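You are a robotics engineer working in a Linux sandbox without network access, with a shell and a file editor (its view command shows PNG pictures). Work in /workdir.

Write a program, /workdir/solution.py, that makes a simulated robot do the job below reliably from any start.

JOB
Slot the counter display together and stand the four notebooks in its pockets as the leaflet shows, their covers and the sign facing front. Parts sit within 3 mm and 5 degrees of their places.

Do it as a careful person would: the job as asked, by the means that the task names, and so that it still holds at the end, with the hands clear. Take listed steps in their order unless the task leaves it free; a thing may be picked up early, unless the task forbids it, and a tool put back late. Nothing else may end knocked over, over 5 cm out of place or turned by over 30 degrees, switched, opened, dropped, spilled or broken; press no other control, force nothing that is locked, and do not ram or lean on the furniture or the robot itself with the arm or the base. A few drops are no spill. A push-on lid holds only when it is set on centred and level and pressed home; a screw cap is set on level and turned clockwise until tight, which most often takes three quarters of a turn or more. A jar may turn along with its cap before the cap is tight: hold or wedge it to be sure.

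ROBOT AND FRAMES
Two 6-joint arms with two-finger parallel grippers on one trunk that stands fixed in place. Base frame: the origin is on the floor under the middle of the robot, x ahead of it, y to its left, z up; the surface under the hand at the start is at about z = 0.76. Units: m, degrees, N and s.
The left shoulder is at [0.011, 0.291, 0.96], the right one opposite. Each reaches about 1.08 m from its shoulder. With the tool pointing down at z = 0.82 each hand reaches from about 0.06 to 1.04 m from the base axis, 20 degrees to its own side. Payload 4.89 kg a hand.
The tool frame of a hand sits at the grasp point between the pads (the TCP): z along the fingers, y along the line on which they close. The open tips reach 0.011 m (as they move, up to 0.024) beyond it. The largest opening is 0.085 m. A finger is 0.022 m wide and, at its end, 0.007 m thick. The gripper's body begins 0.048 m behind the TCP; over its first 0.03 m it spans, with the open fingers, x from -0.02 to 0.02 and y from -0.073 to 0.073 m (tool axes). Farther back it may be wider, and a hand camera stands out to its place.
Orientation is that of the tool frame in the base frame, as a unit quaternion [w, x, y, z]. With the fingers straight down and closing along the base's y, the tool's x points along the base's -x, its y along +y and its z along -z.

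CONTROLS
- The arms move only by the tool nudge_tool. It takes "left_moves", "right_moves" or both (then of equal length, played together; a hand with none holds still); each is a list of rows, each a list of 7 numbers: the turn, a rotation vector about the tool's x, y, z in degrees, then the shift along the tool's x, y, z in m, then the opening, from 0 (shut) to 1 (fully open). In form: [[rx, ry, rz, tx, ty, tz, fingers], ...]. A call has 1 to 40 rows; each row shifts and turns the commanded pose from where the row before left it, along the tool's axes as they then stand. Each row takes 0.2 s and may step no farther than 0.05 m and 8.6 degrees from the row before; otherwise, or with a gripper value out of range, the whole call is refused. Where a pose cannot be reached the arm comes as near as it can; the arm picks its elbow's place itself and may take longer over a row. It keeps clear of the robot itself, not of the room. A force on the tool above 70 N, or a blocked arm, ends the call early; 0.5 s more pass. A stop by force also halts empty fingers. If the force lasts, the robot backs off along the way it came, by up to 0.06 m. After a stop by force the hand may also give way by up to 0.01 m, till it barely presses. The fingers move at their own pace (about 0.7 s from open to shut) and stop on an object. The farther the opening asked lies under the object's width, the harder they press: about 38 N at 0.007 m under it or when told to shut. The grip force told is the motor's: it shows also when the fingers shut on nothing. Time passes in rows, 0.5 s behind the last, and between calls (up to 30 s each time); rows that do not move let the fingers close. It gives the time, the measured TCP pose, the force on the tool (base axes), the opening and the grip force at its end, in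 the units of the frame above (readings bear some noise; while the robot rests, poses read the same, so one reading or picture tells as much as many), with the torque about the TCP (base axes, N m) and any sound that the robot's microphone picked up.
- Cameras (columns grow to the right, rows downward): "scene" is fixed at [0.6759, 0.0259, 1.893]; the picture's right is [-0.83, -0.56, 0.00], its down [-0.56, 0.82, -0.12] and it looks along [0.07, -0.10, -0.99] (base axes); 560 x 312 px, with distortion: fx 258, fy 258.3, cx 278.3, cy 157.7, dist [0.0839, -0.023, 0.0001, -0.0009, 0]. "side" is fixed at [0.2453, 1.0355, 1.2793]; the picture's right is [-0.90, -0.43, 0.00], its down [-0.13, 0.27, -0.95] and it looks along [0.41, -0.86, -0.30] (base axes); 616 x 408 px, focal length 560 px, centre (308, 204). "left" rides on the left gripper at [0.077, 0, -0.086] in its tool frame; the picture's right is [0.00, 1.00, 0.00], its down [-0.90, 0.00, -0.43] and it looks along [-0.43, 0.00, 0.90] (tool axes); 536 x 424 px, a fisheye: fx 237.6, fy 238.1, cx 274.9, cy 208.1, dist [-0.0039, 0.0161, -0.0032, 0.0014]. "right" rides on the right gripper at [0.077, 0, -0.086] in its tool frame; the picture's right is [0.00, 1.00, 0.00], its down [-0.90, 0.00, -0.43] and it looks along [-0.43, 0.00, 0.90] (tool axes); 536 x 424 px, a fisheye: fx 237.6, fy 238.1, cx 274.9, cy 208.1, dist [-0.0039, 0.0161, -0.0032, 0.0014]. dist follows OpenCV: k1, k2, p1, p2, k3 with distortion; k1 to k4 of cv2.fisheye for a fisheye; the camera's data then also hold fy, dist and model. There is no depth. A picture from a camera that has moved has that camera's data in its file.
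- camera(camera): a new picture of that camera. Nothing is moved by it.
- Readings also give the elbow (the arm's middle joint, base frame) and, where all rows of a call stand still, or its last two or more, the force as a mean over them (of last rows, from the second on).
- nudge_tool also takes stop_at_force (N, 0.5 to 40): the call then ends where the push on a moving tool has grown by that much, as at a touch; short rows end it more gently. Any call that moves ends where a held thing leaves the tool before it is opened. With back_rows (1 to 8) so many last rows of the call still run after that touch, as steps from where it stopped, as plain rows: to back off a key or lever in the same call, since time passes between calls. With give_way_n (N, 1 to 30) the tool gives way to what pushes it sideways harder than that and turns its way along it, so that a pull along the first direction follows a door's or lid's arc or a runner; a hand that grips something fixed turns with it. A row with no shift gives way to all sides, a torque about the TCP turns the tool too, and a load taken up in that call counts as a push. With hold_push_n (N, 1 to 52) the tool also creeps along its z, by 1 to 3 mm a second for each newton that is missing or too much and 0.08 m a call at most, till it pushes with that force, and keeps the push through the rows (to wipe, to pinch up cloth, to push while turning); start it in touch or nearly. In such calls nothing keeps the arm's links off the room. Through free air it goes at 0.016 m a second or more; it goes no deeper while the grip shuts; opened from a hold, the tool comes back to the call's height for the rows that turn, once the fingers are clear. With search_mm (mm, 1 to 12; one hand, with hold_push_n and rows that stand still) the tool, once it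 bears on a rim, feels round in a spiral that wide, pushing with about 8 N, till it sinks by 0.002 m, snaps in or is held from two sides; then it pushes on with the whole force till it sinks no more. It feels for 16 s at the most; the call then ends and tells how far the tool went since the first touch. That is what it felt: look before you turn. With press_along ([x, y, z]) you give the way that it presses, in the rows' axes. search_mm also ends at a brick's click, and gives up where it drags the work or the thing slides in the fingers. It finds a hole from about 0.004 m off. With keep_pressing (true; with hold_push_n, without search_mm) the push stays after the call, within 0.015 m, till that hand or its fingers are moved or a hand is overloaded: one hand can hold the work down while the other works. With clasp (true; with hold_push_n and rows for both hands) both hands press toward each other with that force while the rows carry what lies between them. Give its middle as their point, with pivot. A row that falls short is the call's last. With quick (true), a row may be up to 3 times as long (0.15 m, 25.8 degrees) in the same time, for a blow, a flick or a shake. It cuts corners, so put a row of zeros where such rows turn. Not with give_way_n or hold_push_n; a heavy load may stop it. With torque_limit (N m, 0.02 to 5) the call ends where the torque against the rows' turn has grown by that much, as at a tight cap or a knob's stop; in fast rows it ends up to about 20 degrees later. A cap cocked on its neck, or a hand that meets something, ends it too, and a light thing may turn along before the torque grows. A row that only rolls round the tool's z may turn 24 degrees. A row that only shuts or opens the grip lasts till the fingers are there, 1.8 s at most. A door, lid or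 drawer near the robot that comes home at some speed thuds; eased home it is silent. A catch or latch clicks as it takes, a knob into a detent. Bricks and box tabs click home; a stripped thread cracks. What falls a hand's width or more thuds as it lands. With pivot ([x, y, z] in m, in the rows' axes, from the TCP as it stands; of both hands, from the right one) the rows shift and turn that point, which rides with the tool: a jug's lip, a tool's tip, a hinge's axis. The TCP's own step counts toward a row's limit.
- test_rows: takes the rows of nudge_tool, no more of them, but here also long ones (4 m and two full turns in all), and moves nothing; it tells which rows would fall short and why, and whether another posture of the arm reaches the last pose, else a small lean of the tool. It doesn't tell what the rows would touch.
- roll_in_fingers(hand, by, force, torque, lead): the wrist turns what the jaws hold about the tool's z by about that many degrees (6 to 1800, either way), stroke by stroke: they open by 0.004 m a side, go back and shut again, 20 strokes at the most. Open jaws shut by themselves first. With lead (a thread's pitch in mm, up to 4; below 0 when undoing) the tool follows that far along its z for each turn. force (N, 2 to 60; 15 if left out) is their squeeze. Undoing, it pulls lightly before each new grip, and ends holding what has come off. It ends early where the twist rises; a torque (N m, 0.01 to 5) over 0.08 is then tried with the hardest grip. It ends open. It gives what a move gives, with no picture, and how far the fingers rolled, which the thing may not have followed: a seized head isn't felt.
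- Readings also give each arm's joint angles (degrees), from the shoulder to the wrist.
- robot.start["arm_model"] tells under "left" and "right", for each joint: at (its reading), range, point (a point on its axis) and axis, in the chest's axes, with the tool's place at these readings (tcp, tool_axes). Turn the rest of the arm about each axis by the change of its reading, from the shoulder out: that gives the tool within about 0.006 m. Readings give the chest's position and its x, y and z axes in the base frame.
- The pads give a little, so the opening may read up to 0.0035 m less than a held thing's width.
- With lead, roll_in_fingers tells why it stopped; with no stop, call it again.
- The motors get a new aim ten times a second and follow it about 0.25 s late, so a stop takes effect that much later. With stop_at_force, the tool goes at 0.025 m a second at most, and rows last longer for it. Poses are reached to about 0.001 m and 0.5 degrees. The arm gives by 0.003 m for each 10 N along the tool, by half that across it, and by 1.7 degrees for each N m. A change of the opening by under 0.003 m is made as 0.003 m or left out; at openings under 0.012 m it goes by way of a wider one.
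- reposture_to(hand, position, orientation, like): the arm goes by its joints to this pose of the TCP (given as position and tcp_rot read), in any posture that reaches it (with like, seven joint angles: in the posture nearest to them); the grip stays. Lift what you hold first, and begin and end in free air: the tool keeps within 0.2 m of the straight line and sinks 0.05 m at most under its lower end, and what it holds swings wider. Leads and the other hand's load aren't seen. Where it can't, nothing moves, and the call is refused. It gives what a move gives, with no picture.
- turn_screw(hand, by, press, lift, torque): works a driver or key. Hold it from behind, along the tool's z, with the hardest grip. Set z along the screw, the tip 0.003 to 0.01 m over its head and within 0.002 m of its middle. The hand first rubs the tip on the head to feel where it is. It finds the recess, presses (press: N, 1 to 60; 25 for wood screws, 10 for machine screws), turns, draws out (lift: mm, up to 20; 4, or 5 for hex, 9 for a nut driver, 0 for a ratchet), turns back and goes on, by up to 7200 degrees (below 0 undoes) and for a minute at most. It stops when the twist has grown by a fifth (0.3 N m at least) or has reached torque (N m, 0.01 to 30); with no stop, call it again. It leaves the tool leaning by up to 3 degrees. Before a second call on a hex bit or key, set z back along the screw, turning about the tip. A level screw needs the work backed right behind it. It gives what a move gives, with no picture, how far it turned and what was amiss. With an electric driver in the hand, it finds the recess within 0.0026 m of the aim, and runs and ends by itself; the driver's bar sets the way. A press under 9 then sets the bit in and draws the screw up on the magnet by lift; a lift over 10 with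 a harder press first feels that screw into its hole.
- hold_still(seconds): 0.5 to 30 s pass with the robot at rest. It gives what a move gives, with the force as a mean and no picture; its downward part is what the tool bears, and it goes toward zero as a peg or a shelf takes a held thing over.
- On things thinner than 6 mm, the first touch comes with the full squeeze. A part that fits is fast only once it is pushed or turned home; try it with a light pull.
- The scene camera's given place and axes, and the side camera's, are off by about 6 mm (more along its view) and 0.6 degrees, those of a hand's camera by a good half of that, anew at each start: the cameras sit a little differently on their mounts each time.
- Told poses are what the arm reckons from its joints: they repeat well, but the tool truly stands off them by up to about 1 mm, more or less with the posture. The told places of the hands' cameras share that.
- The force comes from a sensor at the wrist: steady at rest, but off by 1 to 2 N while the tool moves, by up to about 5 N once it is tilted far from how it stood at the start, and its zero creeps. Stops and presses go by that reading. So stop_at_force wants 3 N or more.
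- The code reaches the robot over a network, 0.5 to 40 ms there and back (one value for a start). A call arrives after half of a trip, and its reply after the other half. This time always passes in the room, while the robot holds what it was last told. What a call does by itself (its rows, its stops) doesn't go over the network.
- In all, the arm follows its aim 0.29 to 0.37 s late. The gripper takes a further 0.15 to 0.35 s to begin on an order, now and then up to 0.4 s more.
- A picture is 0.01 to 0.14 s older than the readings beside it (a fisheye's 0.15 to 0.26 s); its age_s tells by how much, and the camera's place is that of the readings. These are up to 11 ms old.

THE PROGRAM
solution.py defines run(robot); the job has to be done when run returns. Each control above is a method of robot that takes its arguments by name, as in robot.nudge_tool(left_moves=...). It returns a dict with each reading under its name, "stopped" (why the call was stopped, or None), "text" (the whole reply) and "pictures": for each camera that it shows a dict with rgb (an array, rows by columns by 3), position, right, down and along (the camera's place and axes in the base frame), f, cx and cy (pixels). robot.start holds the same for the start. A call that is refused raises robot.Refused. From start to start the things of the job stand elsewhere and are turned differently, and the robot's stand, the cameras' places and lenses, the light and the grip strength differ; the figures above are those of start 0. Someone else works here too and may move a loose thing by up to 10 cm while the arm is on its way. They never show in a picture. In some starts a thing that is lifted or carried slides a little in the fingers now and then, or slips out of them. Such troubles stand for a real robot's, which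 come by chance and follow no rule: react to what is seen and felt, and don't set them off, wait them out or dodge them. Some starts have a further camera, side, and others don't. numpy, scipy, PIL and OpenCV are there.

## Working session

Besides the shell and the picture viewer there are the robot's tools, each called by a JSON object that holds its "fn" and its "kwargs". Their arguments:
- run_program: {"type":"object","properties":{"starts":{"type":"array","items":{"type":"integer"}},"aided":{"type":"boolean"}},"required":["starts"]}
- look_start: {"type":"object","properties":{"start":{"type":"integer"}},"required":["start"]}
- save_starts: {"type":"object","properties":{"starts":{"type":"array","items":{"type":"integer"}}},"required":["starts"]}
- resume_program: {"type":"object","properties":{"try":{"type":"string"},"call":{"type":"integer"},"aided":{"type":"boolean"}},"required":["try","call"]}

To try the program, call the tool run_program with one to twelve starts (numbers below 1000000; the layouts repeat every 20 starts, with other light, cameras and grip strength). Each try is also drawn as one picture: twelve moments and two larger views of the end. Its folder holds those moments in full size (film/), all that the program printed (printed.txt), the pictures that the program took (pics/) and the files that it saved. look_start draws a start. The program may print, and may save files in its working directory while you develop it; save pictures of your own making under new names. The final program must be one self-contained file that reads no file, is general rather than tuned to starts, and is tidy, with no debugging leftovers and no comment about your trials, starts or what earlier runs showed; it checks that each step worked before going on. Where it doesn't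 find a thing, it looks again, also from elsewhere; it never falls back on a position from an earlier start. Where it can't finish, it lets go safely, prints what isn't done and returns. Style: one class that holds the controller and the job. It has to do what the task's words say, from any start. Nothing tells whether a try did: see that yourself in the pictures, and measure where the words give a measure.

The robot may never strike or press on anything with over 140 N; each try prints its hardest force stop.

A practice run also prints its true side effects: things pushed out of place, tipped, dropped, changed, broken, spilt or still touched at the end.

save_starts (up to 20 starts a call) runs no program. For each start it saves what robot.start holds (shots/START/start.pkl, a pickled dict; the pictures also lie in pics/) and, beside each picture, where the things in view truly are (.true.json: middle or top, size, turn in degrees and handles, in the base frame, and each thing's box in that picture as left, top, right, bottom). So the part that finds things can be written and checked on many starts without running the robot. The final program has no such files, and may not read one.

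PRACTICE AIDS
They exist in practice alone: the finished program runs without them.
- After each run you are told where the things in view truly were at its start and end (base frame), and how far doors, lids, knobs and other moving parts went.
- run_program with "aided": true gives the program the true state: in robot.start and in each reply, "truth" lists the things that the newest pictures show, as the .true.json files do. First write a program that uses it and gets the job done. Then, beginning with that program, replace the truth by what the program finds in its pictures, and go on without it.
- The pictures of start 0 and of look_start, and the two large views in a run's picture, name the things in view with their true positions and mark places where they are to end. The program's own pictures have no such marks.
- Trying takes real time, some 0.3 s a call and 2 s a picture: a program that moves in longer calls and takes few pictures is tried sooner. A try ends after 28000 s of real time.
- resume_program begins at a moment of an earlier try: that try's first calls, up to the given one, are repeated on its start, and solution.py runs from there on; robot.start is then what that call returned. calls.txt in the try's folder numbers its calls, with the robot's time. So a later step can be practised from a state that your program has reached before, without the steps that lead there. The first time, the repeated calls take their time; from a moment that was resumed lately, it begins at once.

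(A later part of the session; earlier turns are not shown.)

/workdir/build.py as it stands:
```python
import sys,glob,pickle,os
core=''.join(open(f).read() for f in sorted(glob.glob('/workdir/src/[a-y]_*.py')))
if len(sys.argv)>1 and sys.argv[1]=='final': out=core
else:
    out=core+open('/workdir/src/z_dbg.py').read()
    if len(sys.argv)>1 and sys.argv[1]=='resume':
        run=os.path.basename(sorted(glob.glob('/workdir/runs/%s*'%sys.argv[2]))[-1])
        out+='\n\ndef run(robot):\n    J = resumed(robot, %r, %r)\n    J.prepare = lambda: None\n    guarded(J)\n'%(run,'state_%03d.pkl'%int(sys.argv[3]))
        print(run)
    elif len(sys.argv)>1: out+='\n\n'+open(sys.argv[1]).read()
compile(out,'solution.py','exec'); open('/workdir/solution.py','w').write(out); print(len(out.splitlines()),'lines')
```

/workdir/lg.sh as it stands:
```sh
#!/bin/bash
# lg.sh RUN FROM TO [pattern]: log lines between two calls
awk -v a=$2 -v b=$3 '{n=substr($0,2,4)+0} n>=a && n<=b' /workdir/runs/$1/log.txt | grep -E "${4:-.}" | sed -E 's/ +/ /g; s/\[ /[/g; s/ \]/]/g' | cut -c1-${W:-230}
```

{"fn": "run_program", "kwargs": {"starts": [318,319,320,321], "aided": true}}

```text
start 318: the program crashed; ended at 2487 s after 764 calls; force stops 0; side effects: none; picture: runs/087_start318/film.png
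truly, at the start (base frame, m): plywood cheek middle [0.753, -0.178, 0.816], turned -82.0 degrees; plywood cheek middle [0.759, -0.217, 0.816], turned -82.0 degrees; plywood cheek middle [0.764, -0.257, 0.816], turned -82.0 degrees; low cross panel middle [0.617, 0.321, 0.795], turned -78.0 degrees; medium cross panel middle [0.666, 0.331, 0.808], turned -78.0 degrees; tall cross panel middle [0.715, 0.341, 0.82], turned -78.0 degrees; display sign middle [0.761, 0.35, 0.881], turned -78.0 degrees; green display notebook middle [0.634, -0.364, 0.841], turned -105.0 degrees; purple display notebook middle [0.682, -0.376, 0.841], turned -105.0 degrees; red display notebook middle [0.731, -0.389, 0.841], turned -105.0 degrees; orange display notebook middle [0.779, -0.401, 0.841], turned -105.0 degrees; notebook holder middle [0.707, -0.383, 0.781], turned -105.0 degrees; panel holder middle [0.69, 0.336, 0.775], turned -78.0 degrees; cheek holder middle [0.759, -0.217, 0.773], turned -82.0 degrees; display base middle [0.8, 0.02, 0.785], turned -90.0 degrees
truly, at the end (base frame, m): plywood cheek middle [0.801, 0.122, 0.812], turned -90.0 degrees; plywood cheek middle [0.801, 0.02, 0.812], turned -90.0 degrees; plywood cheek middle [0.8, -0.084, 0.812], turned -90.0 degrees; low cross panel middle [0.768, 0.02, 0.808], turned -90.0 degrees; medium cross panel middle [0.785, 0.019, 0.82], turned -90.0 degrees; tall cross panel middle [0.801, 0.019, 0.833], turned -90.0 degrees; display sign middle [0.831, 0.019, 0.893], turned -90.0 degrees; green display notebook middle [0.776, -0.032, 0.853], turned -90.0 degrees; purple display notebook middle [0.793, -0.032, 0.883], turned -90.0 degrees; red display notebook middle [0.778, 0.072, 0.853], turned -90.0 degrees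; orange display notebook middle [0.792, 0.07, 0.883], turned -90.0 degrees; panel holder middle [0.69, 0.336, 0.775], turned -78.0 degrees; notebook holder middle [0.707, -0.383, 0.781], turned -105.0 degrees
the orange notebook does not sit right; trying again
knocked pur -18 g -1.0 t1 r +1.0 t0 p -6.0 t7 o +1.0 t0
   then [] g -1.0 t0 r -0.0 t0 p -0.0 t0 o -0.0 t0
knocked red -14 g -0.0 t0 r -4.0 t5 p +1.0 t0 o +1.0 t0
   then [] g -0.0 t0 r +2.0 t0 p +1.0 t0 o +1.0 t0
knocked ora 12 g -0.5 t0 r +1.0 t0 p +0.5 t0 o +4.0 t5
   then [] g -0.5 t0 r +1.0 t0 p +0.5 t0 o -3.0 t0
knocked gre 9 g +3.5 t3 r +1.0 t0 p +0.5 t0 o -1.0 t1
   then [] g -0.5 t0 r +1.0 t0 p +0.5 t0 o -1.0 t1
The display is complete.
SystemError: debug build, ended on purpose

start 319: the program crashed; ended at 2073 s after 696 calls; force stops 0; side effects: none; picture: runs/087_start319/film.png
truly, at the start (base frame, m): plywood cheek middle [0.738, -0.207, 0.816], turned -97.0 degrees; plywood cheek middle [0.733, -0.247, 0.816], turned -97.0 degrees; plywood cheek middle [0.728, -0.286, 0.816], turned -97.0 degrees; low cross panel middle [0.615, 0.262, 0.795], turned -91.0 degrees; medium cross panel middle [0.665, 0.261, 0.808], turned -91.0 degrees; tall cross panel middle [0.715, 0.261, 0.82], turned -91.0 degrees; display sign middle [0.762, 0.26, 0.881], turned -91.0 degrees; green display notebook middle [0.709, -0.431, 0.841], turned -82.0 degrees; purple display notebook middle [0.759, -0.424, 0.841], turned -82.0 degrees; red display notebook middle [0.808, -0.417, 0.841], turned -82.0 degrees; orange display notebook middle [0.858, -0.409, 0.841], turned -82.0 degrees; panel holder middle [0.69, 0.261, 0.775], turned -91.0 degrees; notebook holder middle [0.783,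 -0.42, 0.781], turned -82.0 degrees; cheek holder middle [0.733, -0.247, 0.773], turned -97.0 degrees; display base middle [0.8, -0.03, 0.785], turned -90.0 degrees
truly, at the end (base frame, m): plywood cheek middle [0.8, 0.073, 0.812], turned -90.0 degrees; plywood cheek middle [0.8, -0.03, 0.812], turned -90.0 degrees; plywood cheek middle [0.801, -0.133, 0.812], turned -90.0 degrees; low cross panel middle [0.768, -0.03, 0.808], turned -90.0 degrees; medium cross panel middle [0.785, -0.03, 0.82], turned -90.0 degrees; tall cross panel middle [0.801, -0.03, 0.833], turned -90.0 degrees; display sign middle [0.831, -0.03, 0.893], turned -90.0 degrees; green display notebook middle [0.776, -0.082, 0.853], turned -90.0 degrees; purple display notebook middle [0.792, -0.081, 0.883], turned -90.0 degrees; red display notebook middle [0.776, 0.022, 0.853], turned -90.0 degrees; orange display notebook middle [0.791, 0.021, 0.883], turned -90.0 degrees; panel holder middle [0.69, 0.261, 0.775], turned -91.0 degrees
knocked pur -18 g -3.0 t2 r -1.0 t0 p -7.0 t8 o -0.0 t0
   then [] g -0.0 t0 r -1.0 t0 p +1.0 t0 o -0.0 t0
knocked red -14 g -0.0 t0 r -4.0 t4 p +3.0 t2 o -0.0 t0
   then [] g -0.5 t0 r -0.0 t0 p -0.5 t0 o -0.0 t0
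knocked ora 12 g -1.0 t0 r -0.5 t0 p -1.0 t0 o +4.5 t5
   then [] g -0.5 t0 r -0.0 t0 p -0.5 t0 o -1.0 t0
knocked gre 9 g -0.5 t0 r -0.0 t0 p -0.5 t0 o -1.0 t0
   then [] g -0.5 t0 r -0.0 t0 p -0.5 t0 o -1.0 t0
The display is complete.
SystemError: debug build, ended on purpose

start 320: the program crashed; ended at 1812 s after 615 calls; force stops 0; side effects: none; picture: runs/087_start320/film.png
truly, at the start (base frame, m): plywood cheek middle [0.843, -0.259, 0.816], turned -106.0 degrees; plywood cheek middle [0.832, -0.297, 0.816], turned -106.0 degrees; plywood cheek middle [0.82, -0.336, 0.816], turned -106.0 degrees; low cross panel middle [0.75, 0.201, 0.795], turned -62.0 degrees; medium cross panel middle [0.795, 0.224, 0.808], turned -62.0 degrees; tall cross panel middle [0.839, 0.247, 0.82], turned -62.0 degrees; display sign middle [0.881, 0.269, 0.881], turned -62.0 degrees; green display notebook middle [0.722, -0.474, 0.841], turned -103.0 degrees; purple display notebook middle [0.77, -0.485, 0.841], turned -103.0 degrees; red display notebook middle [0.819, -0.496, 0.841], turned -103.0 degrees; orange display notebook middle [0.868, -0.506, 0.841], turned -103.0 degrees; notebook holder middle [0.795, -0.49, 0.781], turned -103.0 degrees; panel holder middle [0.817, 0.235, 0.775], turned -62.0 degrees
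truly, at the end (base frame, m): plywood cheek middle [0.85, 0.022, 0.812], turned -91.0 degrees; plywood cheek middle [0.851, -0.08, 0.813], turned -90.0 degrees; plywood cheek middle [0.851, -0.184, 0.813], turned -90.0 degrees; low cross panel middle [0.818, -0.08, 0.808], turned -90.0 degrees; medium cross panel middle [0.835, -0.08, 0.82], turned -90.0 degrees; tall cross panel middle [0.851, -0.08, 0.833], turned -90.0 degrees; display sign middle [0.881, -0.081, 0.893], turned -90.0 degrees; green display notebook middle [0.826, -0.132, 0.853], turned -90.0 degrees; purple display notebook middle [0.842, -0.131, 0.883], turned -90.0 degrees; red display notebook middle [0.826, -0.028, 0.853], turned -90.0 degrees; orange display notebook middle [0.841, -0.028, 0.883], turned -90.0 degrees
knocked pur -18 g -2.0 t2 r -1.0 t0 p -7.0 t7 o -0.0 t0
   then [] g -1.0 t0 r -1.5 t0 p -1.0 t0 o -0.5 t0
knocked red -14 g -0.0 t0 r -0.0 t0 p -0.0 t0 o -0.0 t0
   then [] g -0.0 t0 r -0.0 t0 p -0.0 t0 o -0.0 t0
knocked ora 12 g -1.0 t0 r -0.5 t0 p -1.0 t0 o +4.5 t5
   then [] g -1.0 t0 r -0.5 t0 p -1.0 t0 o -1.5 t0
knocked gre 9 g -1.0 t0 r -0.5 t0 p -1.0 t0 o -1.5 t0
   then [] g -1.0 t0 r -0.5 t0 p -1.0 t0 o -1.5 t0
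The display is complete.
SystemError: debug build, ended on purpose

start 321: the program crashed; ended at 1956 s after 657 calls; force stops 0; side effects: none; picture: runs/087_start321/film.png
truly, at the start (base frame, m): plywood cheek middle [0.716, -0.226, 0.816], turned -122.0 degrees; plywood cheek middle [0.695, -0.261, 0.816], turned -122.0 degrees; plywood cheek middle [0.674, -0.295, 0.816], turned -122.0 degrees; low cross panel middle [0.63, 0.297, 0.795], turned -91.0 degrees; medium cross panel middle [0.68, 0.296, 0.808], turned -91.0 degrees; tall cross panel middle [0.73, 0.295, 0.82], turned -91.0 degrees; display sign middle [0.777, 0.294, 0.881], turned -91.0 degrees; green display notebook middle [0.739, -0.404, 0.841], turned -107.0 degrees; purple display notebook middle [0.787, -0.419, 0.841], turned -107.0 degrees; red display notebook middle [0.834, -0.434, 0.841], turned -107.0 degrees; orange display notebook middle [0.882, -0.449, 0.841], turned -107.0 degrees; cheek holder middle [0.695, -0.261, 0.773], turned -122.0 degrees; notebook holder middle [0.811, -0.426, 0.781], turned -107.0 degrees; display base middle [0.75, -0.03, 0.785], turned -90.0 degrees; panel holder middle [0.705, 0.295, 0.775], turned -91.0 degrees
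truly, at the end (base frame, m): plywood cheek middle [0.751, 0.072, 0.812], turned -90.0 degrees; plywood cheek middle [0.751, -0.03, 0.813], turned -90.0 degrees; plywood cheek middle [0.75, -0.133, 0.813], turned -90.0 degrees; low cross panel middle [0.719, -0.03, 0.808], turned -90.0 degrees; medium cross panel middle [0.735, -0.03, 0.82], turned -90.0 degrees; tall cross panel middle [0.751, -0.031, 0.833], turned -90.0 degrees; display sign middle [0.782, -0.031, 0.893], turned -90.0 degrees; green display notebook middle [0.727, -0.08, 0.853], turned -90.0 degrees; purple display notebook middle [0.741, -0.081, 0.883], turned -90.0 degrees; red display notebook middle [0.727, 0.021, 0.853], turned -90.0 degrees; orange display notebook middle [0.743, 0.021, 0.883], turned -90.0 degrees; panel holder middle [0.704, 0.295, 0.775], turned -91.0 degrees; cheek holder middle [0.695, -0.261, 0.773], turned -122.0 degrees
knocked ora -18 g +1.0 t0 r -1.0 t2 p -0.0 t0 o -6.0 t7
   then [] g +0.5 t0 r -0.0 t0 p -0.5 t0 o -0.0 t0
knocked gre -14 g -4.0 t4 r +1.0 t0 p -0.0 t0 o +1.0 t0
   then [] g +1.0 t0 r +1.0 t0 p -0.0 t0 o +1.0 t0
knocked pur 12 g +0.5 t0 r -0.0 t0 p +4.5 t5 o -0.0 t0
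   then [] g +0.5 t0 r -0.0 t0 p -1.5 t0 o -0.0 t0
knocked red 9 g +0.5 t0 r -0.0 t0 p -1.5 t0 o -0.0 t0
   then [] g +0.5 t0 r -0.0 t0 p -1.5 t0 o -0.0 t0
The display is complete.
SystemError: debug build, ended on purpose
```

```bash
cd /workdir && n=$(grep -n "MOVE orange" runs/087_start318/log.txt | head -1 | cut -d: -f1); sed -n "$n,+42p" runs/087_start318/log.txt | sed -E 's/ +/ /g; s/\[ /[/g; s/ \]/]/g' | cut -c1-210
```

```text
[370 997s] === MOVE orange notebook to base right x 0 z 0 lean -30 flip 1 cost 0.59
[376 1014s] locate notebook rack True agree [0.86 0.7] sup [0.75 0.7] moved [-0.86 0.56 0.2] [-0.12 0.02 0.13] vs truth [0.64 1.6 -1.31] yaw 0.5 tilt 0 case 71
[379 1022s] locate notebook rack True agree [0.82 0.75] sup [0.77 0.79] moved [0.43 0.08 0.23] [-0.07 -0.07 0.07] vs truth [0.64 1.19 -1.09] yaw 0.6 tilt 0 case 72
[382 1029s] grip right x 0 z 0 lean -30 flip 1 gap 7.2 force 24.2 final True
[390 1053s] hold orange notebook vs seat [-1.88 0.43 116.] [0.08 1.52 -0.11] | in hand [-2.15 0.49 -4.07] [0.11 1.81 0.08] | holder [-0.26 -0.09 -0.03] [0.05 0. 0.01] sup 0.84 0.76 case 73
[393 1057s] hold orange notebook vs seat [-0.07 -0.16 77.88] [-0.23 0.11 -0.07] | in hand [-0.09 0.24 -0.28] [-0.09 -0.02 0.07] | holder [0.31 -0.13 -0.14] [-0.03 0.01 0.09] sup 0.88 0.78 case 74
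[394 1060s] lower 4 vs seat [-0.55 -0.15 66.18] [-0.23 0.11 -0.07] dF [-0.6 -0.4 0.2]
[395 1064s] lower 4 vs seat [-0.32 0.1 37.98] [-0.15 0.19 -0.09] dF [-0.3 -0.4 0.7]
[397 1067s] lower 4 vs seat [2.51 -0.59 26.99] [-0.23 0.11 -0.07] dF [-0.3 -0.1 0.3]
[397 1067s] !!! get_past True
[398 1071s] lower 4 vs seat [2.15 -0.55 0.79] [-0.15 0.03 -0.09] dF [-0.1 0.9 0.9]
[403 1078s] seated orange notebook False [0.75 0.96 0.06] [-1.41 -0.33 -0.13] sup 0.78 vs truth [0.69 -0.44 -1.01] yaw -0.3 tilt 1 case 75
[406 1086s] locate base True agree [0.87 0.7] sup [0.46 0.8 0.51 0.46 0.73 0.82 0.81 0.7 0.51 0.42 0.43] moved [-0.09 -0.25 -0.79] [0.03 -0.01 0.07] vs truth [0.74 -0.86 -1.85] yaw -0.1 tilt 0 case 76
[406 1086s] seated orange notebook False [1.27 0.67 0.46] [-1.5 0.15 0.73] sup 0.67 vs truth [0.29 -1.82 -1.27] yaw 0.6 tilt 1 case 77
[408 1091s] locate base True agree [0.88 0.71] sup [0.65 0.8 0.67 0.52 0.76 0.81 0.64 0.74 0.53 0.48 0.58] moved [-0.47 0.73 0.48] [0.03 0. -0.05] vs truth [0.23 -0.12 -1.26] yaw -0.2 tilt 0 case 78
[408 1091s] seated orange notebook False [-0.32 0.5 -0.08] [-1.72 0.12 0.38] sup 0.77 vs truth [0.02 0.46 -1.39] yaw 0.2 tilt 1 case 79
[410 1096s] locate base True agree [0.88 0.71] sup [0.71 0.88 0.52 0.44 0.76 0.8 0.74 0.79 0.35 0.42 0.6] moved [0.29 0.07 -0.06] [0.02 0.02 0.19] vs truth [0.55 -0.07 -1.39] yaw -0.0 tilt 0 case 80
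[410 1096s] seated orange notebook False [-0.27 0.5 0.4] [-1.49 0.08 0.58] sup 0.80 vs truth [-0.09 0.49 -0.98] yaw 0.5 tilt 1 case 81
[410 1096s] seated orange notebook False [-0.82 0.79 0.15] [-1.51 0.13 0.63] sup 0.84 vs truth [0.39 0.29 -1.44] yaw 0.5 tilt 1 case 82
[410 1096s] !!! drag left [797.45 70.99 978.74] [0. 0. -1.] [0. 1. 0.] [5.36 -0.01 -0.01] 0.0015
[416 1131s] touch_down left [-0.15 0.11 1.66] [0.1 0.3 0.1]
[417 1139s] ### NUDGED orange notebook [0.795, 0.071, 0.883] 1 -> [0.798, 0.071, 0.883] 3 ['left'] room 1 300
[419 1146s] !!! straightened orange notebook [-0.82 0.79 0.15] [-1.51 0.13 0.63] vs truth [0.39 0.29 -1.44] yaw 0.5 tilt 1
[425 1163s] locate base True agree [0.88 0.71] sup [0.56 0.8 0.52 0.38 0.76 0.82 0.81 0.74 0.53 0.44 0.49] moved [0.62 0.07 0.22] [-0.08 0.02 -0.17] vs truth [1.29 -0.6 -1.46] yaw -0.3 tilt 0 case 83
[425 1163s] seated orange notebook False [-0.61 0.01 1.18] [-2.11 0.23 1.41] sup 0.78 vs truth [-1.24 0.16 0.13] yaw 1.2 tilt 2 case 84
[427 1167s] locate base True agree [0.88 0.7] sup [0.62 0.8 0.67 0.32 0.76 0.82 0.68 0.78 0.49 0.49 0.56] moved [-0.37 0.37 -0.13] [0.05 0.01 -0.14] vs truth [0.6 -0.25 -1.2] yaw -0.3 tilt 0 case 85
[427 1167s] seated orange notebook False [-0.35 0.54 0.19] [-2.64 0.02 -0.01] sup 0.78 vs truth [-0.41 0.53 -1.1] yaw -0.3 tilt 2 case 86
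[429 1173s] locate base True agree [0.86 0.77] sup [0.67 0.87 0.53 0.65 0.65 0.83 0.78 0.79 0.33 0.49 0.53] moved [0.91 -0.15 0.21] [0.06 0.06 0.13] vs truth [1.43 -0.41 -1.05] yaw -0.2 tilt 0 case 87
[429 1173s] seated orange notebook False [-0.25 0.61 0.4] [-2.35 0.14 0.44] sup 0.79 vs truth [0.15 -0.05 -0.45] yaw 0.2 tilt 2 case 88
[429 1173s] seated orange notebook False [-0.63 1.03 0.22] [-2.32 0.04 0.43] sup 0.83 vs truth [0.37 0.3 -1.09] yaw 0.3 tilt 2 case 89
[429 1173s] !!! drag left [800.55 71.02 979.05] [0. 0. -1.] [0. 1. 0.] [-6.94 0.02 0.02] 0.0015
[436 1210s] touch_down left [-0.15 -0.22 0.95] [-0.3 0.2 0.7]
[437 1218s] ### NUDGED orange notebook [0.798, 0.071, 0.883] 3 -> [0.793, 0.071, 0.883] 0 ['left'] room 0 300
[438 1222s] ### NUDGED orange notebook [0.793, 0.071, 0.883] 0 -> [0.797, 0.071, 0.883] 2 ['left'] room 2 300
[439 1224s] !!! straightened orange notebook [-0.63 1.03 0.22] [-2.32 0.04 0.43] vs truth [0.37 0.3 -1.09] yaw 0.3 tilt 2
[442 1235s] locate base True agree [0.86 0.72] sup [0.53 0.8 0.54 0.38 0.79 0.84 0.79 0.71 0.5 0.39 0.49] moved [0.18 0.17 0.09] [-0.13 -0.05 -0.03] vs truth [1.34 -0.26 -1.34] yaw -0.2 tilt 0 case 90
[442 1235s] seated orange notebook False [-0.11 0.47 0.32] [-2.62 0. 0.05] sup 0.71 vs truth [0.13 0.27 -1.01] yaw -0.1 tilt 2 case 91
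[444 1239s] locate base True agree [0.89 0.71] sup [0.62 0.8 0.66 0.37 0.76 0.81 0.65 0.75 0.44 0.45 0.51] moved [-0.69 0.39 0.01] [0.06 -0.02 -0.05] vs truth [0.51 0.11 -1.29] yaw -0.2 tilt 0 case 92
[444 1239s] seated orange notebook False [-0.39 0.53 0.16] [-2.55 0.04 -0.14] sup 0.78 vs truth [-0.56 0.89 -1.06] yaw -0.4 tilt 2 case 93
[446 1245s] locate base True agree [0.86 0.76] sup [0.65 0.89 0.56 0.6 0.6 0.84 0.74 0.8 0.33 0.54 0.53] moved [0.73 -0.42 0.15] [0.06 0.06 0.18] vs truth [1.24 -0.32 -1.07] yaw -0.1 tilt 0 case 94
[446 1245s] seated orange notebook False [-0.24 0.46 0.34] [-2.36 0.2 0.36] sup 0.80 vs truth [-0.31 -0.07 -0.39] yaw 0.2 tilt 2 case 95
[446 1245s] seated orange notebook False [-0.62 1.02 0.18] [-2.27 0.05 0.33] sup 0.83 vs truth [0.3 0.56 -0.94] yaw 0.2 tilt 2 case 96
[446 1245s] !!! drag left [800.42 71.24 979.21] [0. 0. -1.] [0. 1. 0.] [3.2 -0.01 -0.01] 0.0015
```

```bash
cd /workdir && W=210 ./lg.sh 087_start318 446 560 | grep -v "locate"; grep -c "get_past" runs/0{79,80,81,83,87}*/log.txt | tr '\n' ' '; grep -h "seated .* notebook" runs/0{79,80,81}*/log.txt | grep -E "purple|orange" | sed -E 's/ +/ /g; s/\[ /[/g; s/ \]/]/g' | awk '{print $4,$6,$7,$8,$9,$10,$11,$12}' | sed 's/[][]//g' | awk '{printf "%s %s x%.1f y%.1f l%.1f | ", substr($1,1,1),substr($2,1,1),$3,$4,$6}'
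```

```text
[446 1245s] seated orange notebook False [-0.24 0.46 0.34] [-2.36 0.2 0.36] sup 0.80 vs truth [-0.31 -0.07 -0.39] yaw 0.2 tilt 2 case 95
[446 1245s] seated orange notebook False [-0.62 1.02 0.18] [-2.27 0.05 0.33] sup 0.83 vs truth [0.3 0.56 -0.94] yaw 0.2 tilt 2 case 96
[446 1245s] !!! drag left [800.42 71.24 979.21] [0. 0. -1.] [0. 1. 0.] [3.2 -0.01 -0.01] 0.0015
[452 1280s] touch_down left [-0.02 -0.24 0.79] [-0.3 -0.1 0.7]
[455 1294s] !!! straightened orange notebook [-0.62 1.02 0.18] [-2.27 0.05 0.33] vs truth [0.3 0.56 -0.94] yaw 0.2 tilt 2
[460 1309s] seated orange notebook False [-0.56 0.06 1.28] [-2.53 0.22 1.65] sup 0.71 vs truth [-1.29 0.35 0.14] yaw 1.4 tilt 3 case 98
[463 1316s] seated orange notebook False [-0.45 0.59 0.22] [-3.01 -0.04 -0.14] sup 0.77 vs truth [-0.51 0.37 -0.89] yaw -0.4 tilt 3 case 100
[465 1321s] seated orange notebook False [-0.5 0.46 0.54] [-2.96 0.2 0.68] sup 0.82 vs truth [-0.36 0.28 -0.59] yaw 0.5 tilt 3 case 102
[465 1321s] seated orange notebook False [-0.88 0.9 0.26] [-2.82 0.23 0.68] sup 0.82 vs truth [-0.01 0.52 -0.93] yaw 0.5 tilt 3 case 103
[465 1321s] !!! drag left [801.8 71.07 979.18] [0. 0. -1.] [0. 1. 0.] [-8.08 0.02 0.02] 0.0015
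[472 1359s] touch_down left [0.5 0.03 0.92] [-0.1 0.1 0.2]
[473 1367s] ### NUDGED orange notebook [0.797, 0.071, 0.883] 2 -> [0.793, 0.071, 0.883] 0 ['left'] room 0 300
[474 1371s] ### NUDGED orange notebook [0.793, 0.071, 0.883] 0 -> [0.797, 0.071, 0.883] 3 ['left'] room 2 300
[475 1373s] !!! straightened orange notebook [-0.88 0.9 0.26] [-2.82 0.23 0.68] vs truth [-0.01 0.52 -0.93] yaw 0.5 tilt 3
[479 1386s] seated orange notebook False [-0.61 0.01 1.27] [-2.39 0.27 1.55] sup 0.75 vs truth [-0.83 0.2 0.4] yaw 1.4 tilt 3 case 105
[481 1390s] seated orange notebook False [-0.47 0.54 0.23] [-2.8 -0.01 -0.11] sup 0.78 vs truth [0.13 0.56 -0.84] yaw -0.4 tilt 3 case 107
[483 1396s] seated orange notebook False [-0.38 0.48 0.45] [-2.67 0.26 0.45] sup 0.80 vs truth [0.29 -0.26 0.01] yaw 0.3 tilt 3 case 109
[483 1396s] seated orange notebook False [-0.82 0.9 0.3] [-2.61 0.11 0.52] sup 0.82 vs truth [0.74 0.44 -0.85] yaw 0.4 tilt 3 case 110
[483 1396s] !!! FAIL RuntimeError('the orange notebook does not sit right')
[483 1396s] === MOVE orange notebook to base left x 0 z 0 lean 15 flip 0 cost 0.50
[493 1457s] !!! hunt orange notebook False lead 0 at [797.74 71.44 882.15] normal [1. 0.01 -0.05] up [0.05 -0.01 1.] sup 0.66 vs truth [0.74 0.44 -0.85] yaw 0.4 tilt 3 case 114
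[503 1578s] !!! hunt orange notebook True lead 1 at [798.85 71.42 881.82] normal [1. -0. -0.04] up [0.04 -0.01 1.] sup 0.69 vs truth [1.85 0.42 -1.18] yaw -0.3 tilt 3 case 118
[503 1578s] take left faces F [-1.3 -0.2 0.4] [1. 0.1 0.6]
[506 1609s] sight True orange notebook [0.3 -0.61 4.62] [0.37 0.23 -0.23] match 0.64 sup 0.79 vs truth [1.44 0.09 3.46] yaw -0.5 tilt 3 case 119
[509 1615s] grip left x 0 z 0 lean 15 flip 0 gap 7.2 force 23.8 final True
[511 1623s] draw_out True dF [0.1 -0.1 -1.1]
[515 1631s] hold orange notebook vs seat [1.18 0.64 114.79] [-0.14 -0.85 0.22] | in hand [1.76 -0.11 -5.33] [0.1 -1.04 -0.] | holder [-0.86 0.19 -0.08] [-0.01 -0.11 -0.13] sup 0.84 0.74 case 120
[518 1635s] hold orange notebook vs seat [0.26 0.09 79.07] [-0.23 -0.22 -0.22] | in hand [0.05 0.14 0.88] [-0.07 -0.1 -0.] | holder [0.22 0.27 0.18] [0.01 -0. -0.06] sup 0.87 0.74 case 121
[519 1639s] lower 4 vs seat [0.71 0.11 65.07] [-0.24 -0.23 -0.14] dF [0.3 -0.1 -0.2]
[520 1645s] lower 4 vs seat [0.7 0.35 0.37] [-0.23 -0.22 -0.22] dF [-0.5 0.2 2.1]
[524 1650s] seated orange notebook True [-1.1 0.04 0.52] [0.2 0.49 -0.35] sup 0.85 vs truth [0.18 0.9 -0.13] yaw -0.4 tilt 0 case 122
[524 1650s] === MOVE sign to base left x 0 z -4 lean 45 flip 1 cost 0.54
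[536 1686s] grip left x 0 z -4 lean 45 flip 1 gap 4.0 force 20.4 final True
[544 1712s] hold sign vs seat [2.95 0.89 120.47] [0.13 -1.54 -0.48] | in hand [5.34 0.11 -4.69] [0.1 -1.69 -0.15] | holder [0.19 -1.86 -0.55] [-0.01 -0.09 0.03] sup 0.85 0.64 case 125
[547 1715s] hold sign vs seat [1.22 -1.35 82.96] [-0.25 -0.28 -0.14] | in hand [1.04 0.02 -0.52] [0.04 -0.19 0.06] | holder [-0.14 0.11 -0.05] [0.01 -0.01 0.08] sup 0.85 0.58 case 126
[550 1718s] hold sign vs seat [0.05 0.07 83.56] [0.12 0.02 -0.1] | in hand [-0.48 0.07 0.4] [-0.04 0.03 -0.05] | holder [0.24 -0.19 0.1] [-0.01 0. -0.02] sup 0.84 0.49 case 127
[551 1722s] lower 4 vs seat [-0.74 0.4 70.46] [0.12 0.02 -0.1] dF [0. 0.2 -0.4]
[552 1729s] send left 32 {'stop_at_force': 13.0} err [2.27 0.35 -1.44] [0.08 0.06 0.18] F [-1.2 -0.3 3.8] gap 4.0 []
[552 1729s] lower 13 vs seat [0.42 0.57 0.56] [0.23 -0.03 -0.15] dF [0. -0.4 5.3]
[554 1729s] pushed sign vs seat [0.05 0.43 0.49] [0.16 0.26 -0.17] | in hand [-0.21 -0.17 0.15] [-0.07 0.24 -0.03] | holder [-0.03 -0.16 0.23] [-0.04 0. -0.01] sup 0.86 vs truth [-0.24 -0.62 -1.1] yaw -0.2 tilt
[556 1736s] send left 15 {'stop_at_force': 4} err [-2.09 -0.02 1.43] [-0.04 0.1 0.12] F [-1. -0.4 -0.8] gap 12.0 []
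[558 1742s] way left sign z [-0. -0.21 -0.98] y [-0. 0.98 -0.21] tip [30. 112.47 244.9] room [30. 30. 30.]
[560 1750s] way right sign z [-0. 0.21 -0.98] y [0. 0.98 0.21] tip [30. -112.47 244.9] room [30. 30. 30.]
runs/079_start107/log.txt:0 runs/079_start111/log.txt:0 runs/079_start112/log.txt:2 runs/079_start124/log.txt:1 runs/079_start202/log.txt:0 runs/079_start203/log.txt:1 runs/080_start130/log.txt:1 runs/080_start135/log.txt:0 runs/080_start136/log.txt:3 runs/080_start149/log.txt:1 runs/080_start300/log.txt:2 runs/080_start301/log.txt:1 runs/080_start302/log.txt:1 runs/080_start303/log.txt:1 runs/081_start304/log.txt:0 runs/081_start305/log.txt:1 runs/081_start306/log.txt:2 runs/081_start307/log.txt:0 runs/081_start308/log.txt:0 runs/081_start309/log.txt:1 runs/081_start310/log.txt:0 runs/081_start311/log.txt:0 runs/083_start312/log.txt:1 runs/083_start313/log.txt:0 runs/083_start314/log.txt:0 runs/083_start315/log.txt:0 runs/083_start316/log.txt:1 runs/083_start317/log.txt:1 runs/087_start318/log.txt:3 runs/087_start319/log.txt:0 runs/087_start320/log.txt:1 runs/087_start321/log.txt:1 p T x-0.4 y-0.3 l0.4 | o T x0.2 y0.3 l0.3 | p T x0.9 y0.2 l0.1 | o T x-0.8 y-0.3 l0.5 | p T x0.2 y-0.2 l-0.2 | o T x0.2 y-0.4 l0.1 | p T x0.3 y-0.1 l0.0 | o T x-0.7 y-0.4 l0.2 | p T x0.2 y-0.6 l0.4 | o T x0.8 y1.4 l0.8 | p T x-0.2 y-0.2 l0.4 | o T x-0.6 y-0.3 l0.5 | p T x0.2 y0.5 l0.3 | o T x0.9 y-0.3 l-1.1 | p T x0.4 y0.1 l-0.1 | o T x-0.2 y-0.0 l1.0 | p T x-0.6 y-0.1 l0.1 | o T x0.2 y-1.2 l-0.1 | p T x-0.9 y0.0 l-0.6 | o T x-0.8 y-0.2 l0.5 | p T x-0.1 y0.1 l-0.0 | o T x1.1 y-0.3 l0.1 | p T x0.4 y0.1 l0.2 | o T x-0.4 y-0.3 l0.5 | p T x-0.1 y-2.3 l-0.8 | o T x0.6 y-0.0 l0.2 | p T x0.3 y0.1 l0.1 | o T x-0.5 y-0.2 l0.4 | p T x0.6 y0.1 l0.2 | o T x-0.1 y0.1 l0.2 | p T x0.3 y0.1 l-0.1 |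 o T x-0.8 y-0.4 l0.3 | p T x-0.8 y-0.0 l0.5 | o T x-0.0 y0.4 l-0.1 | o T x-0.0 y-0.7 l1.4 | p T x-0.2 y-0.1 l0.5 | o T x-0.7 y-0.3 l0.9 | p T x-0.7 y-0.6 l-0.2 | o T x0.6 y-1.0 l-0.4 | p T x-0.5 y0.1 l-0.2 | o T x-0.9 y-0.4 l0.0 | p T x-0.2 y0.1 l0.3 | o T x0.3 y0.2 l0.4 | p T x-0.7 y-0.2 l0.3 | o T x-0.6 y-0.3 l0.6 | p T x-0.6 y1.0 l0.8 | o T x0.7 y-0.4 l0.1 | p T x-0.0 y-0.2 l0.3 | o T x-0.3 y-0.1 l0.4 | p T x0.5 y0.1 l-0.1 | o T x2.2 y-0.6 l0.3 | p T x0.1 y0.0 l-0.1 | o T x-0.9 y-0.4 l0.8 | p T x-0.2 y0.1 l0.1 | o T x0.4 y0.3 l-0.2 | p T x-0.6 y-0.1 l0.3 | o T x-0.6 y-0.2 l0.1 | p T x-0.6 y1.6 l0.2 | o T x0.2 y-0.3 l0.2 | p T x-0.7 y0.1 l-0.5 | o T x-0.8 y0.0 l0.6 | p T x-0.2 y0.2 l0.1 | o T x-0.6 y0.4 l-0.0 | o T x0.3 y0.1 l0.3 | p T x-0.4 y-0.0 l0.1 | o T x-0.9 y-0.3 l0.8 | p T x-0.2 y0.6 l-0.1 | o T x0.7 y-1.1 l-0.5 | p T x-0.0 y-0.1 l-0.2 | o T x-0.2 y-0.1 l0.2 | p T x0.9 y-0.6 l-0.7 | o T x0.0 y-0.2 l-0.3 | p T x0.7 y0.1 l-0.1 | o T x-0.5 y0.1 l0.5 | p T x0.1 y-0.4 l0.1 | o T x-0.8 y-0.3 l-0.3 | o T x0.9 y0.1 l-0.2 | p T x0.4 y0.1 l0.1 | o T x-0.5 y-0.1 l0.2 | p T x-0.1 y-0.0 l0.2 | o T x0.7 y0.1 l0.3 | p T x0.3 y0.1 l-0.1 | o T x-0.6 y-0.2 l0.3 | p F x0.6 y1.4 l-1.3 | p T x-0.2 y0.4 l-1.8 | p F x-0.2 y0.4 l-1.9 | p T x0.2 y0.0 l-1.7 | p F x-0.1 y1.0 l-1.9 | p T x0.1 y-0.1 l-1.6 | o T x0.5 y0.1 l-0.3 | p T x1.3 y0.1 l-0.6 | o F x0.0 y-0.3 l3.8 | o F x0.5 y-0.7 l3.4 | o F x0.5 y-0.1 l3.5 | o F x0.7 y0.4 l3.8 | p F x2.2 y-0.3 l-0.5 | o F x-1.7 y0.1 l-1.6 | p T x0.1 y-0.1 l-0.7 | o T x0.8 y0.3 l-1.6 | p T x1.2 y0.5 l-0.7 | o T x0.4 y0.4 l-1.7 | p T x0.5 y0.2 l-0.3 | o T x0.7 y-0.2 l-0.0 | p T x0.7 y0.2 l-0.6 | o T x-0.5 y-0.2 l0.3 | 
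```

```bash
cd /workdir && python3 build.py && cat t_stats.py && df -h /workdir | tail -1
```

```text
2837 lines
import glob,re,sys,numpy as np
pat=sys.argv[1:] or ['02']
names=['left cheek','middle cheek','right cheek','low panel','medium panel','tall panel','sign','green notebook','red notebook','purple notebook','orange notebook']
for d in sorted(sum([glob.glob('/workdir/runs/%s*/log.txt'%p) for p in pat],[])):
    L=open(d).read()
    row=[];worst=0
    for n in names:
        m=re.search(r'final %s \[(.*?)\] tilt (\S+)'%n,L)
        if not m: break
        v=np.array(m[1].split(),float); worst=max(worst,np.linalg.norm(v))
        row.append('%4.1f,%4.1f,%4.1f t%s'%(*v,m[2]) if np.abs(v).max()<9 else '      ---       ')
    else:
        print(d.split('/')[-2].ljust(12),'%5.1f'%worst,'|'.join(row))
/dev/vda        252G  7.6G   74G  10% /
```

{"fn": "run_program", "kwargs": {"starts": [322,323,324,325,326,327,328,329], "aided": true}}

```text
start 322: the program crashed; ended at 1269 s after 467 calls; force stops 0; side effects: none; picture: runs/088_start322/film.png
truly, at the start (base frame, m): plywood cheek middle [0.782, -0.276, 0.816], turned -127.0 degrees; plywood cheek middle [0.758, -0.308, 0.816], turned -127.0 degrees; plywood cheek middle [0.734, -0.34, 0.816], turned -127.0 degrees; low cross panel middle [0.717, 0.218, 0.795], turned -83.0 degrees; medium cross panel middle [0.767, 0.224, 0.808], turned -83.0 degrees; tall cross panel middle [0.816, 0.229, 0.82], turned -83.0 degrees; display sign middle [0.863, 0.235, 0.881], turned -83.0 degrees; green display notebook middle [0.662, -0.452, 0.841], turned -98.0 degrees; purple display notebook middle [0.712, -0.459, 0.841], turned -98.0 degrees; red display notebook middle [0.761,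 -0.466, 0.841], turned -98.0 degrees; orange display notebook middle [0.811, -0.472, 0.841], turned -98.0 degrees; notebook holder middle [0.737, -0.462, 0.781], turned -98.0 degrees; cheek holder middle [0.758, -0.308, 0.773], turned -127.0 degrees; panel holder middle [0.792, 0.227, 0.775], turned -83.0 degrees
truly, at the end (base frame, m): plywood cheek middle [0.801, 0.022, 0.812], turned -90.0 degrees; plywood cheek middle [0.801, -0.081, 0.812], turned -90.0 degrees; plywood cheek middle [0.801, -0.184, 0.812], turned -90.0 degrees; low cross panel middle [0.769, -0.081, 0.808], turned -90.0 degrees; medium cross panel middle [0.785, -0.081, 0.82], turned -90.0 degrees; tall cross panel middle [0.801, -0.081, 0.833], turned -90.0 degrees; display sign middle [0.831, -0.081, 0.893], turned -90.0 degrees; green display notebook middle [0.777, -0.133, 0.853], turned -90.0 degrees; purple display notebook middle [0.794, -0.132, 0.883], turned -90.0 degrees; red display notebook middle [0.777, -0.029, 0.853], turned -90.0 degrees; orange display notebook middle [0.793, -0.029, 0.883], turned -90.0 degrees
The display is complete.
SystemError: debug build, ended on purpose

start 323: the program crashed; ended at 1445 s after 468 calls; force stops 0; side effects: none; picture: runs/088_start323/film.png
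truly, at the start (base frame, m): plywood cheek middle [0.754, -0.147, 0.816], turned -91.0 degrees; plywood cheek middle [0.753, -0.187, 0.816], turned -91.0 degrees; plywood cheek middle [0.753, -0.227, 0.816], turned -91.0 degrees; low cross panel middle [0.574, 0.33, 0.795], turned -95.0 degrees; medium cross panel middle [0.624, 0.326, 0.808], turned -95.0 degrees; tall cross panel middle [0.674, 0.321, 0.82], turned -95.0 degrees; display sign middle [0.721, 0.316, 0.881], turned -95.0 degrees; green display notebook middle [0.773, -0.376, 0.841], turned -74.0 degrees; purple display notebook middle [0.821, -0.362, 0.841], turned -74.0 degrees; red display notebook middle [0.869, -0.348, 0.841], turned -74.0 degrees; orange display notebook middle [0.917, -0.334, 0.841], turned -74.0 degrees; panel holder middle [0.649, 0.323, 0.775], turned -95.0 degrees; cheek holder middle [0.753, -0.187, 0.773], turned -91.0 degrees
truly, at the end (base frame, m): plywood cheek middle [0.75, 0.122, 0.812], turned -90.0 degrees; plywood cheek middle [0.75, 0.019, 0.812], turned -90.0 degrees; plywood cheek middle [0.75, -0.084, 0.812], turned -90.0 degrees; low cross panel middle [0.718, 0.02, 0.808], turned -90.0 degrees; medium cross panel middle [0.734, 0.019, 0.82], turned -90.0 degrees; tall cross panel middle [0.75, 0.019, 0.833], turned -90.0 degrees; display sign middle [0.781, 0.019, 0.893], turned -90.0 degrees; green display notebook middle [0.725, -0.032, 0.853], turned -90.0 degrees; purple display notebook middle [0.741, -0.032, 0.883], turned -90.0 degrees; red display notebook middle [0.726, 0.071, 0.853], turned -90.0 degrees; orange display notebook middle [0.742, 0.071, 0.883], turned -90.0 degrees; panel holder middle [0.648, 0.323, 0.775], turned -96.0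 degrees
the sign left the fingers; trying again
The display is complete.
SystemError: debug build, ended on purpose

start 324: the program crashed; ended at 1281 s after 475 calls; force stops 0; side effects: none; picture: runs/088_start324/film.png
truly, at the start (base frame, m): plywood cheek middle [0.695, -0.102, 0.816], turned -101.0 degrees; plywood cheek middle [0.688, -0.141, 0.816], turned -101.0 degrees; plywood cheek middle [0.68, -0.181, 0.816], turned -101.0 degrees; low cross panel middle [0.624, 0.401, 0.795], turned -108.0 degrees; medium cross panel middle [0.672, 0.385, 0.808], turned -108.0 degrees; tall cross panel middle [0.719, 0.37, 0.82], turned -108.0 degrees; display sign middle [0.764, 0.356, 0.881], turned -108.0 degrees; green display notebook middle [0.815, -0.297, 0.841], turned -114.0 degrees; purple display notebook middle [0.861, -0.317, 0.841], turned -114.0 degrees; red display notebook middle [0.906, -0.338, 0.841], turned -114.0 degrees; orange display notebook middle [0.952, -0.359, 0.841], turned -114.0 degrees; type tray middle [0.175, -0.838, 0.745], turned 180.0 degrees; panel holder middle [0.696, 0.378, 0.775], turned -108.0 degrees
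truly, at the end (base frame, m): plywood cheek middle [0.799, 0.177, 0.812], turned -90.0 degrees; plywood cheek middle [0.8, 0.074, 0.812], turned -90.0 degrees; plywood cheek middle [0.8, -0.029, 0.812], turned -90.0 degrees; low cross panel middle [0.768, 0.074, 0.808], turned -90.0 degrees; medium cross panel middle [0.784, 0.074, 0.82], turned -89.0 degrees; tall cross panel middle [0.8, 0.074, 0.833], turned -90.0 degrees; display sign middle [0.83, 0.074, 0.893], turned -90.0 degrees; green display notebook middle [0.776, 0.022, 0.853], turned -90.0 degrees; purple display notebook middle [0.792, 0.023, 0.883], turned -90.0 degrees; red display notebook middle [0.775, 0.126, 0.853], turned -90.0 degrees; orange display notebook middle [0.791, 0.125, 0.883], turned -90.0 degrees; panel holder middle [0.695, 0.378, 0.775], turned -108.0 degrees
The display is complete.
SystemError: debug build, ended on purpose

start 325: the program crashed; ended at 1323 s after 497 calls; force stops 0; side effects: none; picture: runs/088_start325/film.png
truly, at the start (base frame, m): plywood cheek middle [0.662, -0.181, 0.816], turned -82.0 degrees; plywood cheek middle [0.668, -0.22, 0.816], turned -82.0 degrees; plywood cheek middle [0.673, -0.26, 0.816], turned -82.0 degrees; low cross panel middle [0.729, 0.254, 0.795], turned -55.0 degrees; medium cross panel middle [0.77, 0.282, 0.808], turned -55.0 degrees; tall cross panel middle [0.812, 0.311, 0.82], turned -55.0 degrees; display sign middle [0.85, 0.338, 0.881], turned -55.0 degrees; green display notebook middle [0.837, -0.427, 0.841], turned -72.0 degrees; purple display notebook middle [0.885, -0.412, 0.841], turned -72.0 degrees; red display notebook middle [0.932, -0.396, 0.841], turned -72.0 degrees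; orange display notebook middle [0.98, -0.381, 0.841], turned -72.0 degrees; cheek holder middle [0.668, -0.22, 0.773], turned -82.0 degrees; notebook holder middle [0.908, -0.404, 0.781], turned -72.0 degrees
truly, at the end (base frame, m): plywood cheek middle [0.801, 0.072, 0.812], turned -90.0 degrees; plywood cheek middle [0.8, -0.031, 0.812], turned -90.0 degrees; plywood cheek middle [0.8, -0.134, 0.812], turned -90.0 degrees; low cross panel middle [0.768, -0.03, 0.808], turned -90.0 degrees; medium cross panel middle [0.785, -0.031, 0.82], turned -90.0 degrees; tall cross panel middle [0.801, -0.031, 0.833], turned -90.0 degrees; display sign middle [0.83, -0.031, 0.893], turned -90.0 degrees; green display notebook middle [0.776, -0.081, 0.853], turned -90.0 degrees; purple display notebook middle [0.792, -0.082, 0.883], turned -90.0 degrees; red display notebook middle [0.776, 0.022, 0.853], turned -90.0 degrees; orange display notebook middle [0.792, 0.021, 0.883], turned -91.0 degrees; cheek holder middle [0.668, -0.22, 0.773], turned -82.0 degrees
The display is complete.
SystemError: debug build, ended on purpose

start 326: the program crashed; ended at 1271 s after 483 calls; force stops 0; side effects: none; picture: runs/088_start326/film.png
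truly, at the start (base frame, m): plywood cheek middle [0.643, -0.174, 0.816], turned -92.0 degrees; plywood cheek middle [0.642, -0.214, 0.816], turned -92.0 degrees; plywood cheek middle [0.641, -0.254, 0.816], turned -92.0 degrees; low cross panel middle [0.665, 0.323, 0.795], turned -85.0 degrees; medium cross panel middle [0.715, 0.327, 0.808], turned -85.0 degrees; tall cross panel middle [0.764, 0.332, 0.82], turned -85.0 degrees; display sign middle [0.811, 0.336, 0.881], turned -85.0 degrees; green display notebook middle [0.718, -0.391, 0.841], turned -88.0 degrees; purple display notebook middle [0.768, -0.389, 0.841], turned -88.0 degrees; red display notebook middle [0.818, -0.388, 0.841], turned -88.0 degrees; orange display notebook middle [0.868, -0.386, 0.841], turned -88.0 degrees; notebook holder middle [0.793, -0.388, 0.781], turned -88.0 degrees; cheek holder middle [0.642, -0.214, 0.773], turned -92.0 degrees; display base middle [0.75, 0.02, 0.785], turned -90.0 degrees; panel holder middle [0.739, 0.329, 0.775], turned -85.0 degrees
truly, at the end (base frame, m): plywood cheek middle [0.75, 0.13, 0.812], turned -91.0 degrees; plywood cheek middle [0.748, 0.028, 0.812], turned -91.0 degrees; plywood cheek middle [0.747, -0.075, 0.812], turned -91.0 degrees; low cross panel middle [0.716, 0.029, 0.808], turned -91.0 degrees; medium cross panel middle [0.732, 0.028, 0.82], turned -91.0 degrees; tall cross panel middle [0.749, 0.028, 0.833], turned -91.0 degrees; display sign middle [0.778, 0.027, 0.893], turned -91.0 degrees; green display notebook middle [0.723, -0.023, 0.853], turned -91.0 degrees; purple display notebook middle [0.739, -0.023, 0.883], turned -91.0 degrees; red display notebook middle [0.725, 0.08, 0.853], turned -91.0 degrees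; orange display notebook middle [0.74, 0.079, 0.883], turned -91.0 degrees; cheek holder middle [0.642, -0.216, 0.773], turned -92.0 degrees
The display is complete.
SystemError: debug build, ended on purpose

start 327: the program crashed; ended at 1353 s after 494 calls; force stops 0; side effects: none; picture: runs/088_start327/film.png
truly, at the start (base frame, m): plywood cheek middle [0.721, -0.057, 0.816], turned -75.0 degrees; plywood cheek middle [0.732, -0.095, 0.816], turned -75.0 degrees; plywood cheek middle [0.743, -0.134, 0.816], turned -75.0 degrees; low cross panel middle [0.531, 0.427, 0.795], turned -88.0 degrees; medium cross panel middle [0.581, 0.429, 0.808], turned -88.0 degrees; tall cross panel middle [0.631, 0.431, 0.82], turned -88.0 degrees; display sign middle [0.678, 0.432, 0.881], turned -88.0 degrees; green display notebook middle [0.591, -0.236, 0.841], turned -100.0 degrees; purple display notebook middle [0.64, -0.245, 0.841], turned -100.0 degrees; red display notebook middle [0.69, -0.253, 0.841], turned -100.0 degrees; orange display notebook middle [0.739, -0.261, 0.841], turned -100.0 degrees; notebook holder middle [0.665, -0.249, 0.781], turned -100.0 degrees; cheek holder middle [0.732, -0.095, 0.773], turned -75.0 degrees; display base middle [0.7, 0.12, 0.785], turned -90.0 degrees; panel holder middle [0.606, 0.43, 0.775], turned -88.0 degrees
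truly, at the end (base frame, m): plywood cheek middle [0.7, 0.223, 0.812], turned -90.0 degrees; plywood cheek middle [0.7, 0.12, 0.812], turned -90.0 degrees; plywood cheek middle [0.7, 0.017, 0.812], turned -91.0 degrees; low cross panel middle [0.668, 0.121, 0.808], turned -90.0 degrees; medium cross panel middle [0.684, 0.12, 0.82], turned -90.0 degrees; tall cross panel middle [0.7, 0.12, 0.833], turned -90.0 degrees; display sign middle [0.73, 0.12, 0.893], turned -90.0 degrees; green display notebook middle [0.677, 0.069, 0.853], turned -90.0 degrees; purple display notebook middle [0.692, 0.068, 0.883], turned -90.0 degrees; red display notebook middle [0.677, 0.172, 0.853], turned -90.0 degrees; orange display notebook middle [0.692, 0.172, 0.883], turned -90.0 degrees; panel holder middle [0.606, 0.43, 0.775], turned -88.0 degrees; notebook holder middle [0.665, -0.249, 0.781], turned -99.0 degrees
The display is complete.
SystemError: debug build, ended on purpose

start 328: the program crashed; ended at 1430 s after 533 calls; force stops 0; side effects: none; picture: runs/088_start328/film.png
truly, at the start (base frame, m): plywood cheek middle [0.854, -0.053, 0.816], turned -92.0 degrees; plywood cheek middle [0.852, -0.093, 0.816], turned -92.0 degrees; plywood cheek middle [0.851, -0.133, 0.816], turned -92.0 degrees; low cross panel middle [0.682, 0.385, 0.795], turned -64.0 degrees; medium cross panel middle [0.727, 0.407, 0.808], turned -64.0 degrees; tall cross panel middle [0.772, 0.429, 0.82], turned -64.0 degrees; display sign middle [0.815, 0.449, 0.881], turned -64.0 degrees; green display notebook middle [0.696, -0.254, 0.841], turned -104.0 degrees; purple display notebook middle [0.745, -0.266, 0.841], turned -104.0 degrees; red display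 notebook middle [0.793, -0.278, 0.841], turned -104.0 degrees; orange display notebook middle [0.842, -0.291, 0.841], turned -104.0 degrees; panel holder middle [0.75, 0.418, 0.775], turned -64.0 degrees; type tray middle [0.225, -0.788, 0.745], turned 180.0 degrees
truly, at the end (base frame, m): plywood cheek middle [0.85, 0.222, 0.812], turned -90.0 degrees; plywood cheek middle [0.85, 0.119, 0.812], turned -90.0 degrees; plywood cheek middle [0.85, 0.016, 0.812], turned -90.0 degrees; low cross panel middle [0.818, 0.119, 0.808], turned -90.0 degrees; medium cross panel middle [0.834, 0.119, 0.82], turned -90.0 degrees; tall cross panel middle [0.85, 0.119, 0.833], turned -90.0 degrees; display sign middle [0.88, 0.119, 0.893], turned -90.0 degrees; green display notebook middle [0.827, 0.068, 0.853], turned -90.0 degrees; purple display notebook middle [0.842, 0.068, 0.883], turned -90.0 degrees; red display notebook middle [0.827, 0.171, 0.853], turned -90.0 degrees; orange display notebook middle [0.842, 0.171, 0.883], turned -90.0 degrees
the orange notebook does not show in the fingers; trying again
The display is complete.
SystemError: debug build, ended on purpose

start 329: the program crashed; ended at 1344 s after 466 calls; force stops 0; side effects: none; picture: runs/088_start329/film.png
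truly, at the start (base frame, m): plywood cheek middle [0.8, -0.2, 0.816], turned -85.0 degrees; plywood cheek middle [0.803, -0.239, 0.816], turned -85.0 degrees; plywood cheek middle [0.806, -0.279, 0.816], turned -85.0 degrees; low cross panel middle [0.657, 0.229, 0.795], turned -56.0 degrees; medium cross panel middle [0.698, 0.257, 0.808], turned -56.0 degrees; tall cross panel middle [0.739, 0.285, 0.82], turned -56.0 degrees; display sign middle [0.778, 0.312, 0.881], turned -56.0 degrees; green display notebook middle [0.749, -0.399, 0.841], turned -88.0 degrees; purple display notebook middle [0.799, -0.397, 0.841], turned -88.0 degrees; red display notebook middle [0.848, -0.395, 0.841], turned -88.0 degrees; orange display notebook middle [0.898, -0.393, 0.841], turned -88.0 degrees; cheek holder middle [0.803, -0.239, 0.773], turned -85.0 degrees; notebook holder middle [0.824, -0.396, 0.781], turned -88.0 degrees; panel holder middle [0.719, 0.271, 0.775], turned -56.0 degrees; display base middle [0.75, -0.03, 0.785], turned -90.0 degrees
truly, at the end (base frame, m): plywood cheek middle [0.75, 0.073, 0.812], turned -90.0 degrees; plywood cheek middle [0.75, -0.03, 0.812], turned -90.0 degrees; plywood cheek middle [0.75, -0.133, 0.812], turned -90.0 degrees; low cross panel middle [0.718, -0.03, 0.808], turned -90.0 degrees; medium cross panel middle [0.734, -0.03, 0.82], turned -90.0 degrees; tall cross panel middle [0.75, -0.03, 0.833], turned -90.0 degrees; display sign middle [0.78, -0.03, 0.893], turned -90.0 degrees; green display notebook middle [0.726, -0.082, 0.853], turned -90.0 degrees; purple display notebook middle [0.742, -0.081, 0.883], turned -90.0 degrees; red display notebook middle [0.727, 0.021, 0.853], turned -90.0 degrees; orange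 display notebook middle [0.742, 0.021, 0.883], turned -90.0 degrees; panel holder middle [0.719, 0.271, 0.775], turned -56.0 degrees
the medium panel left the fingers; trying again
The display is complete.
SystemError: debug build, ended on purpose
```

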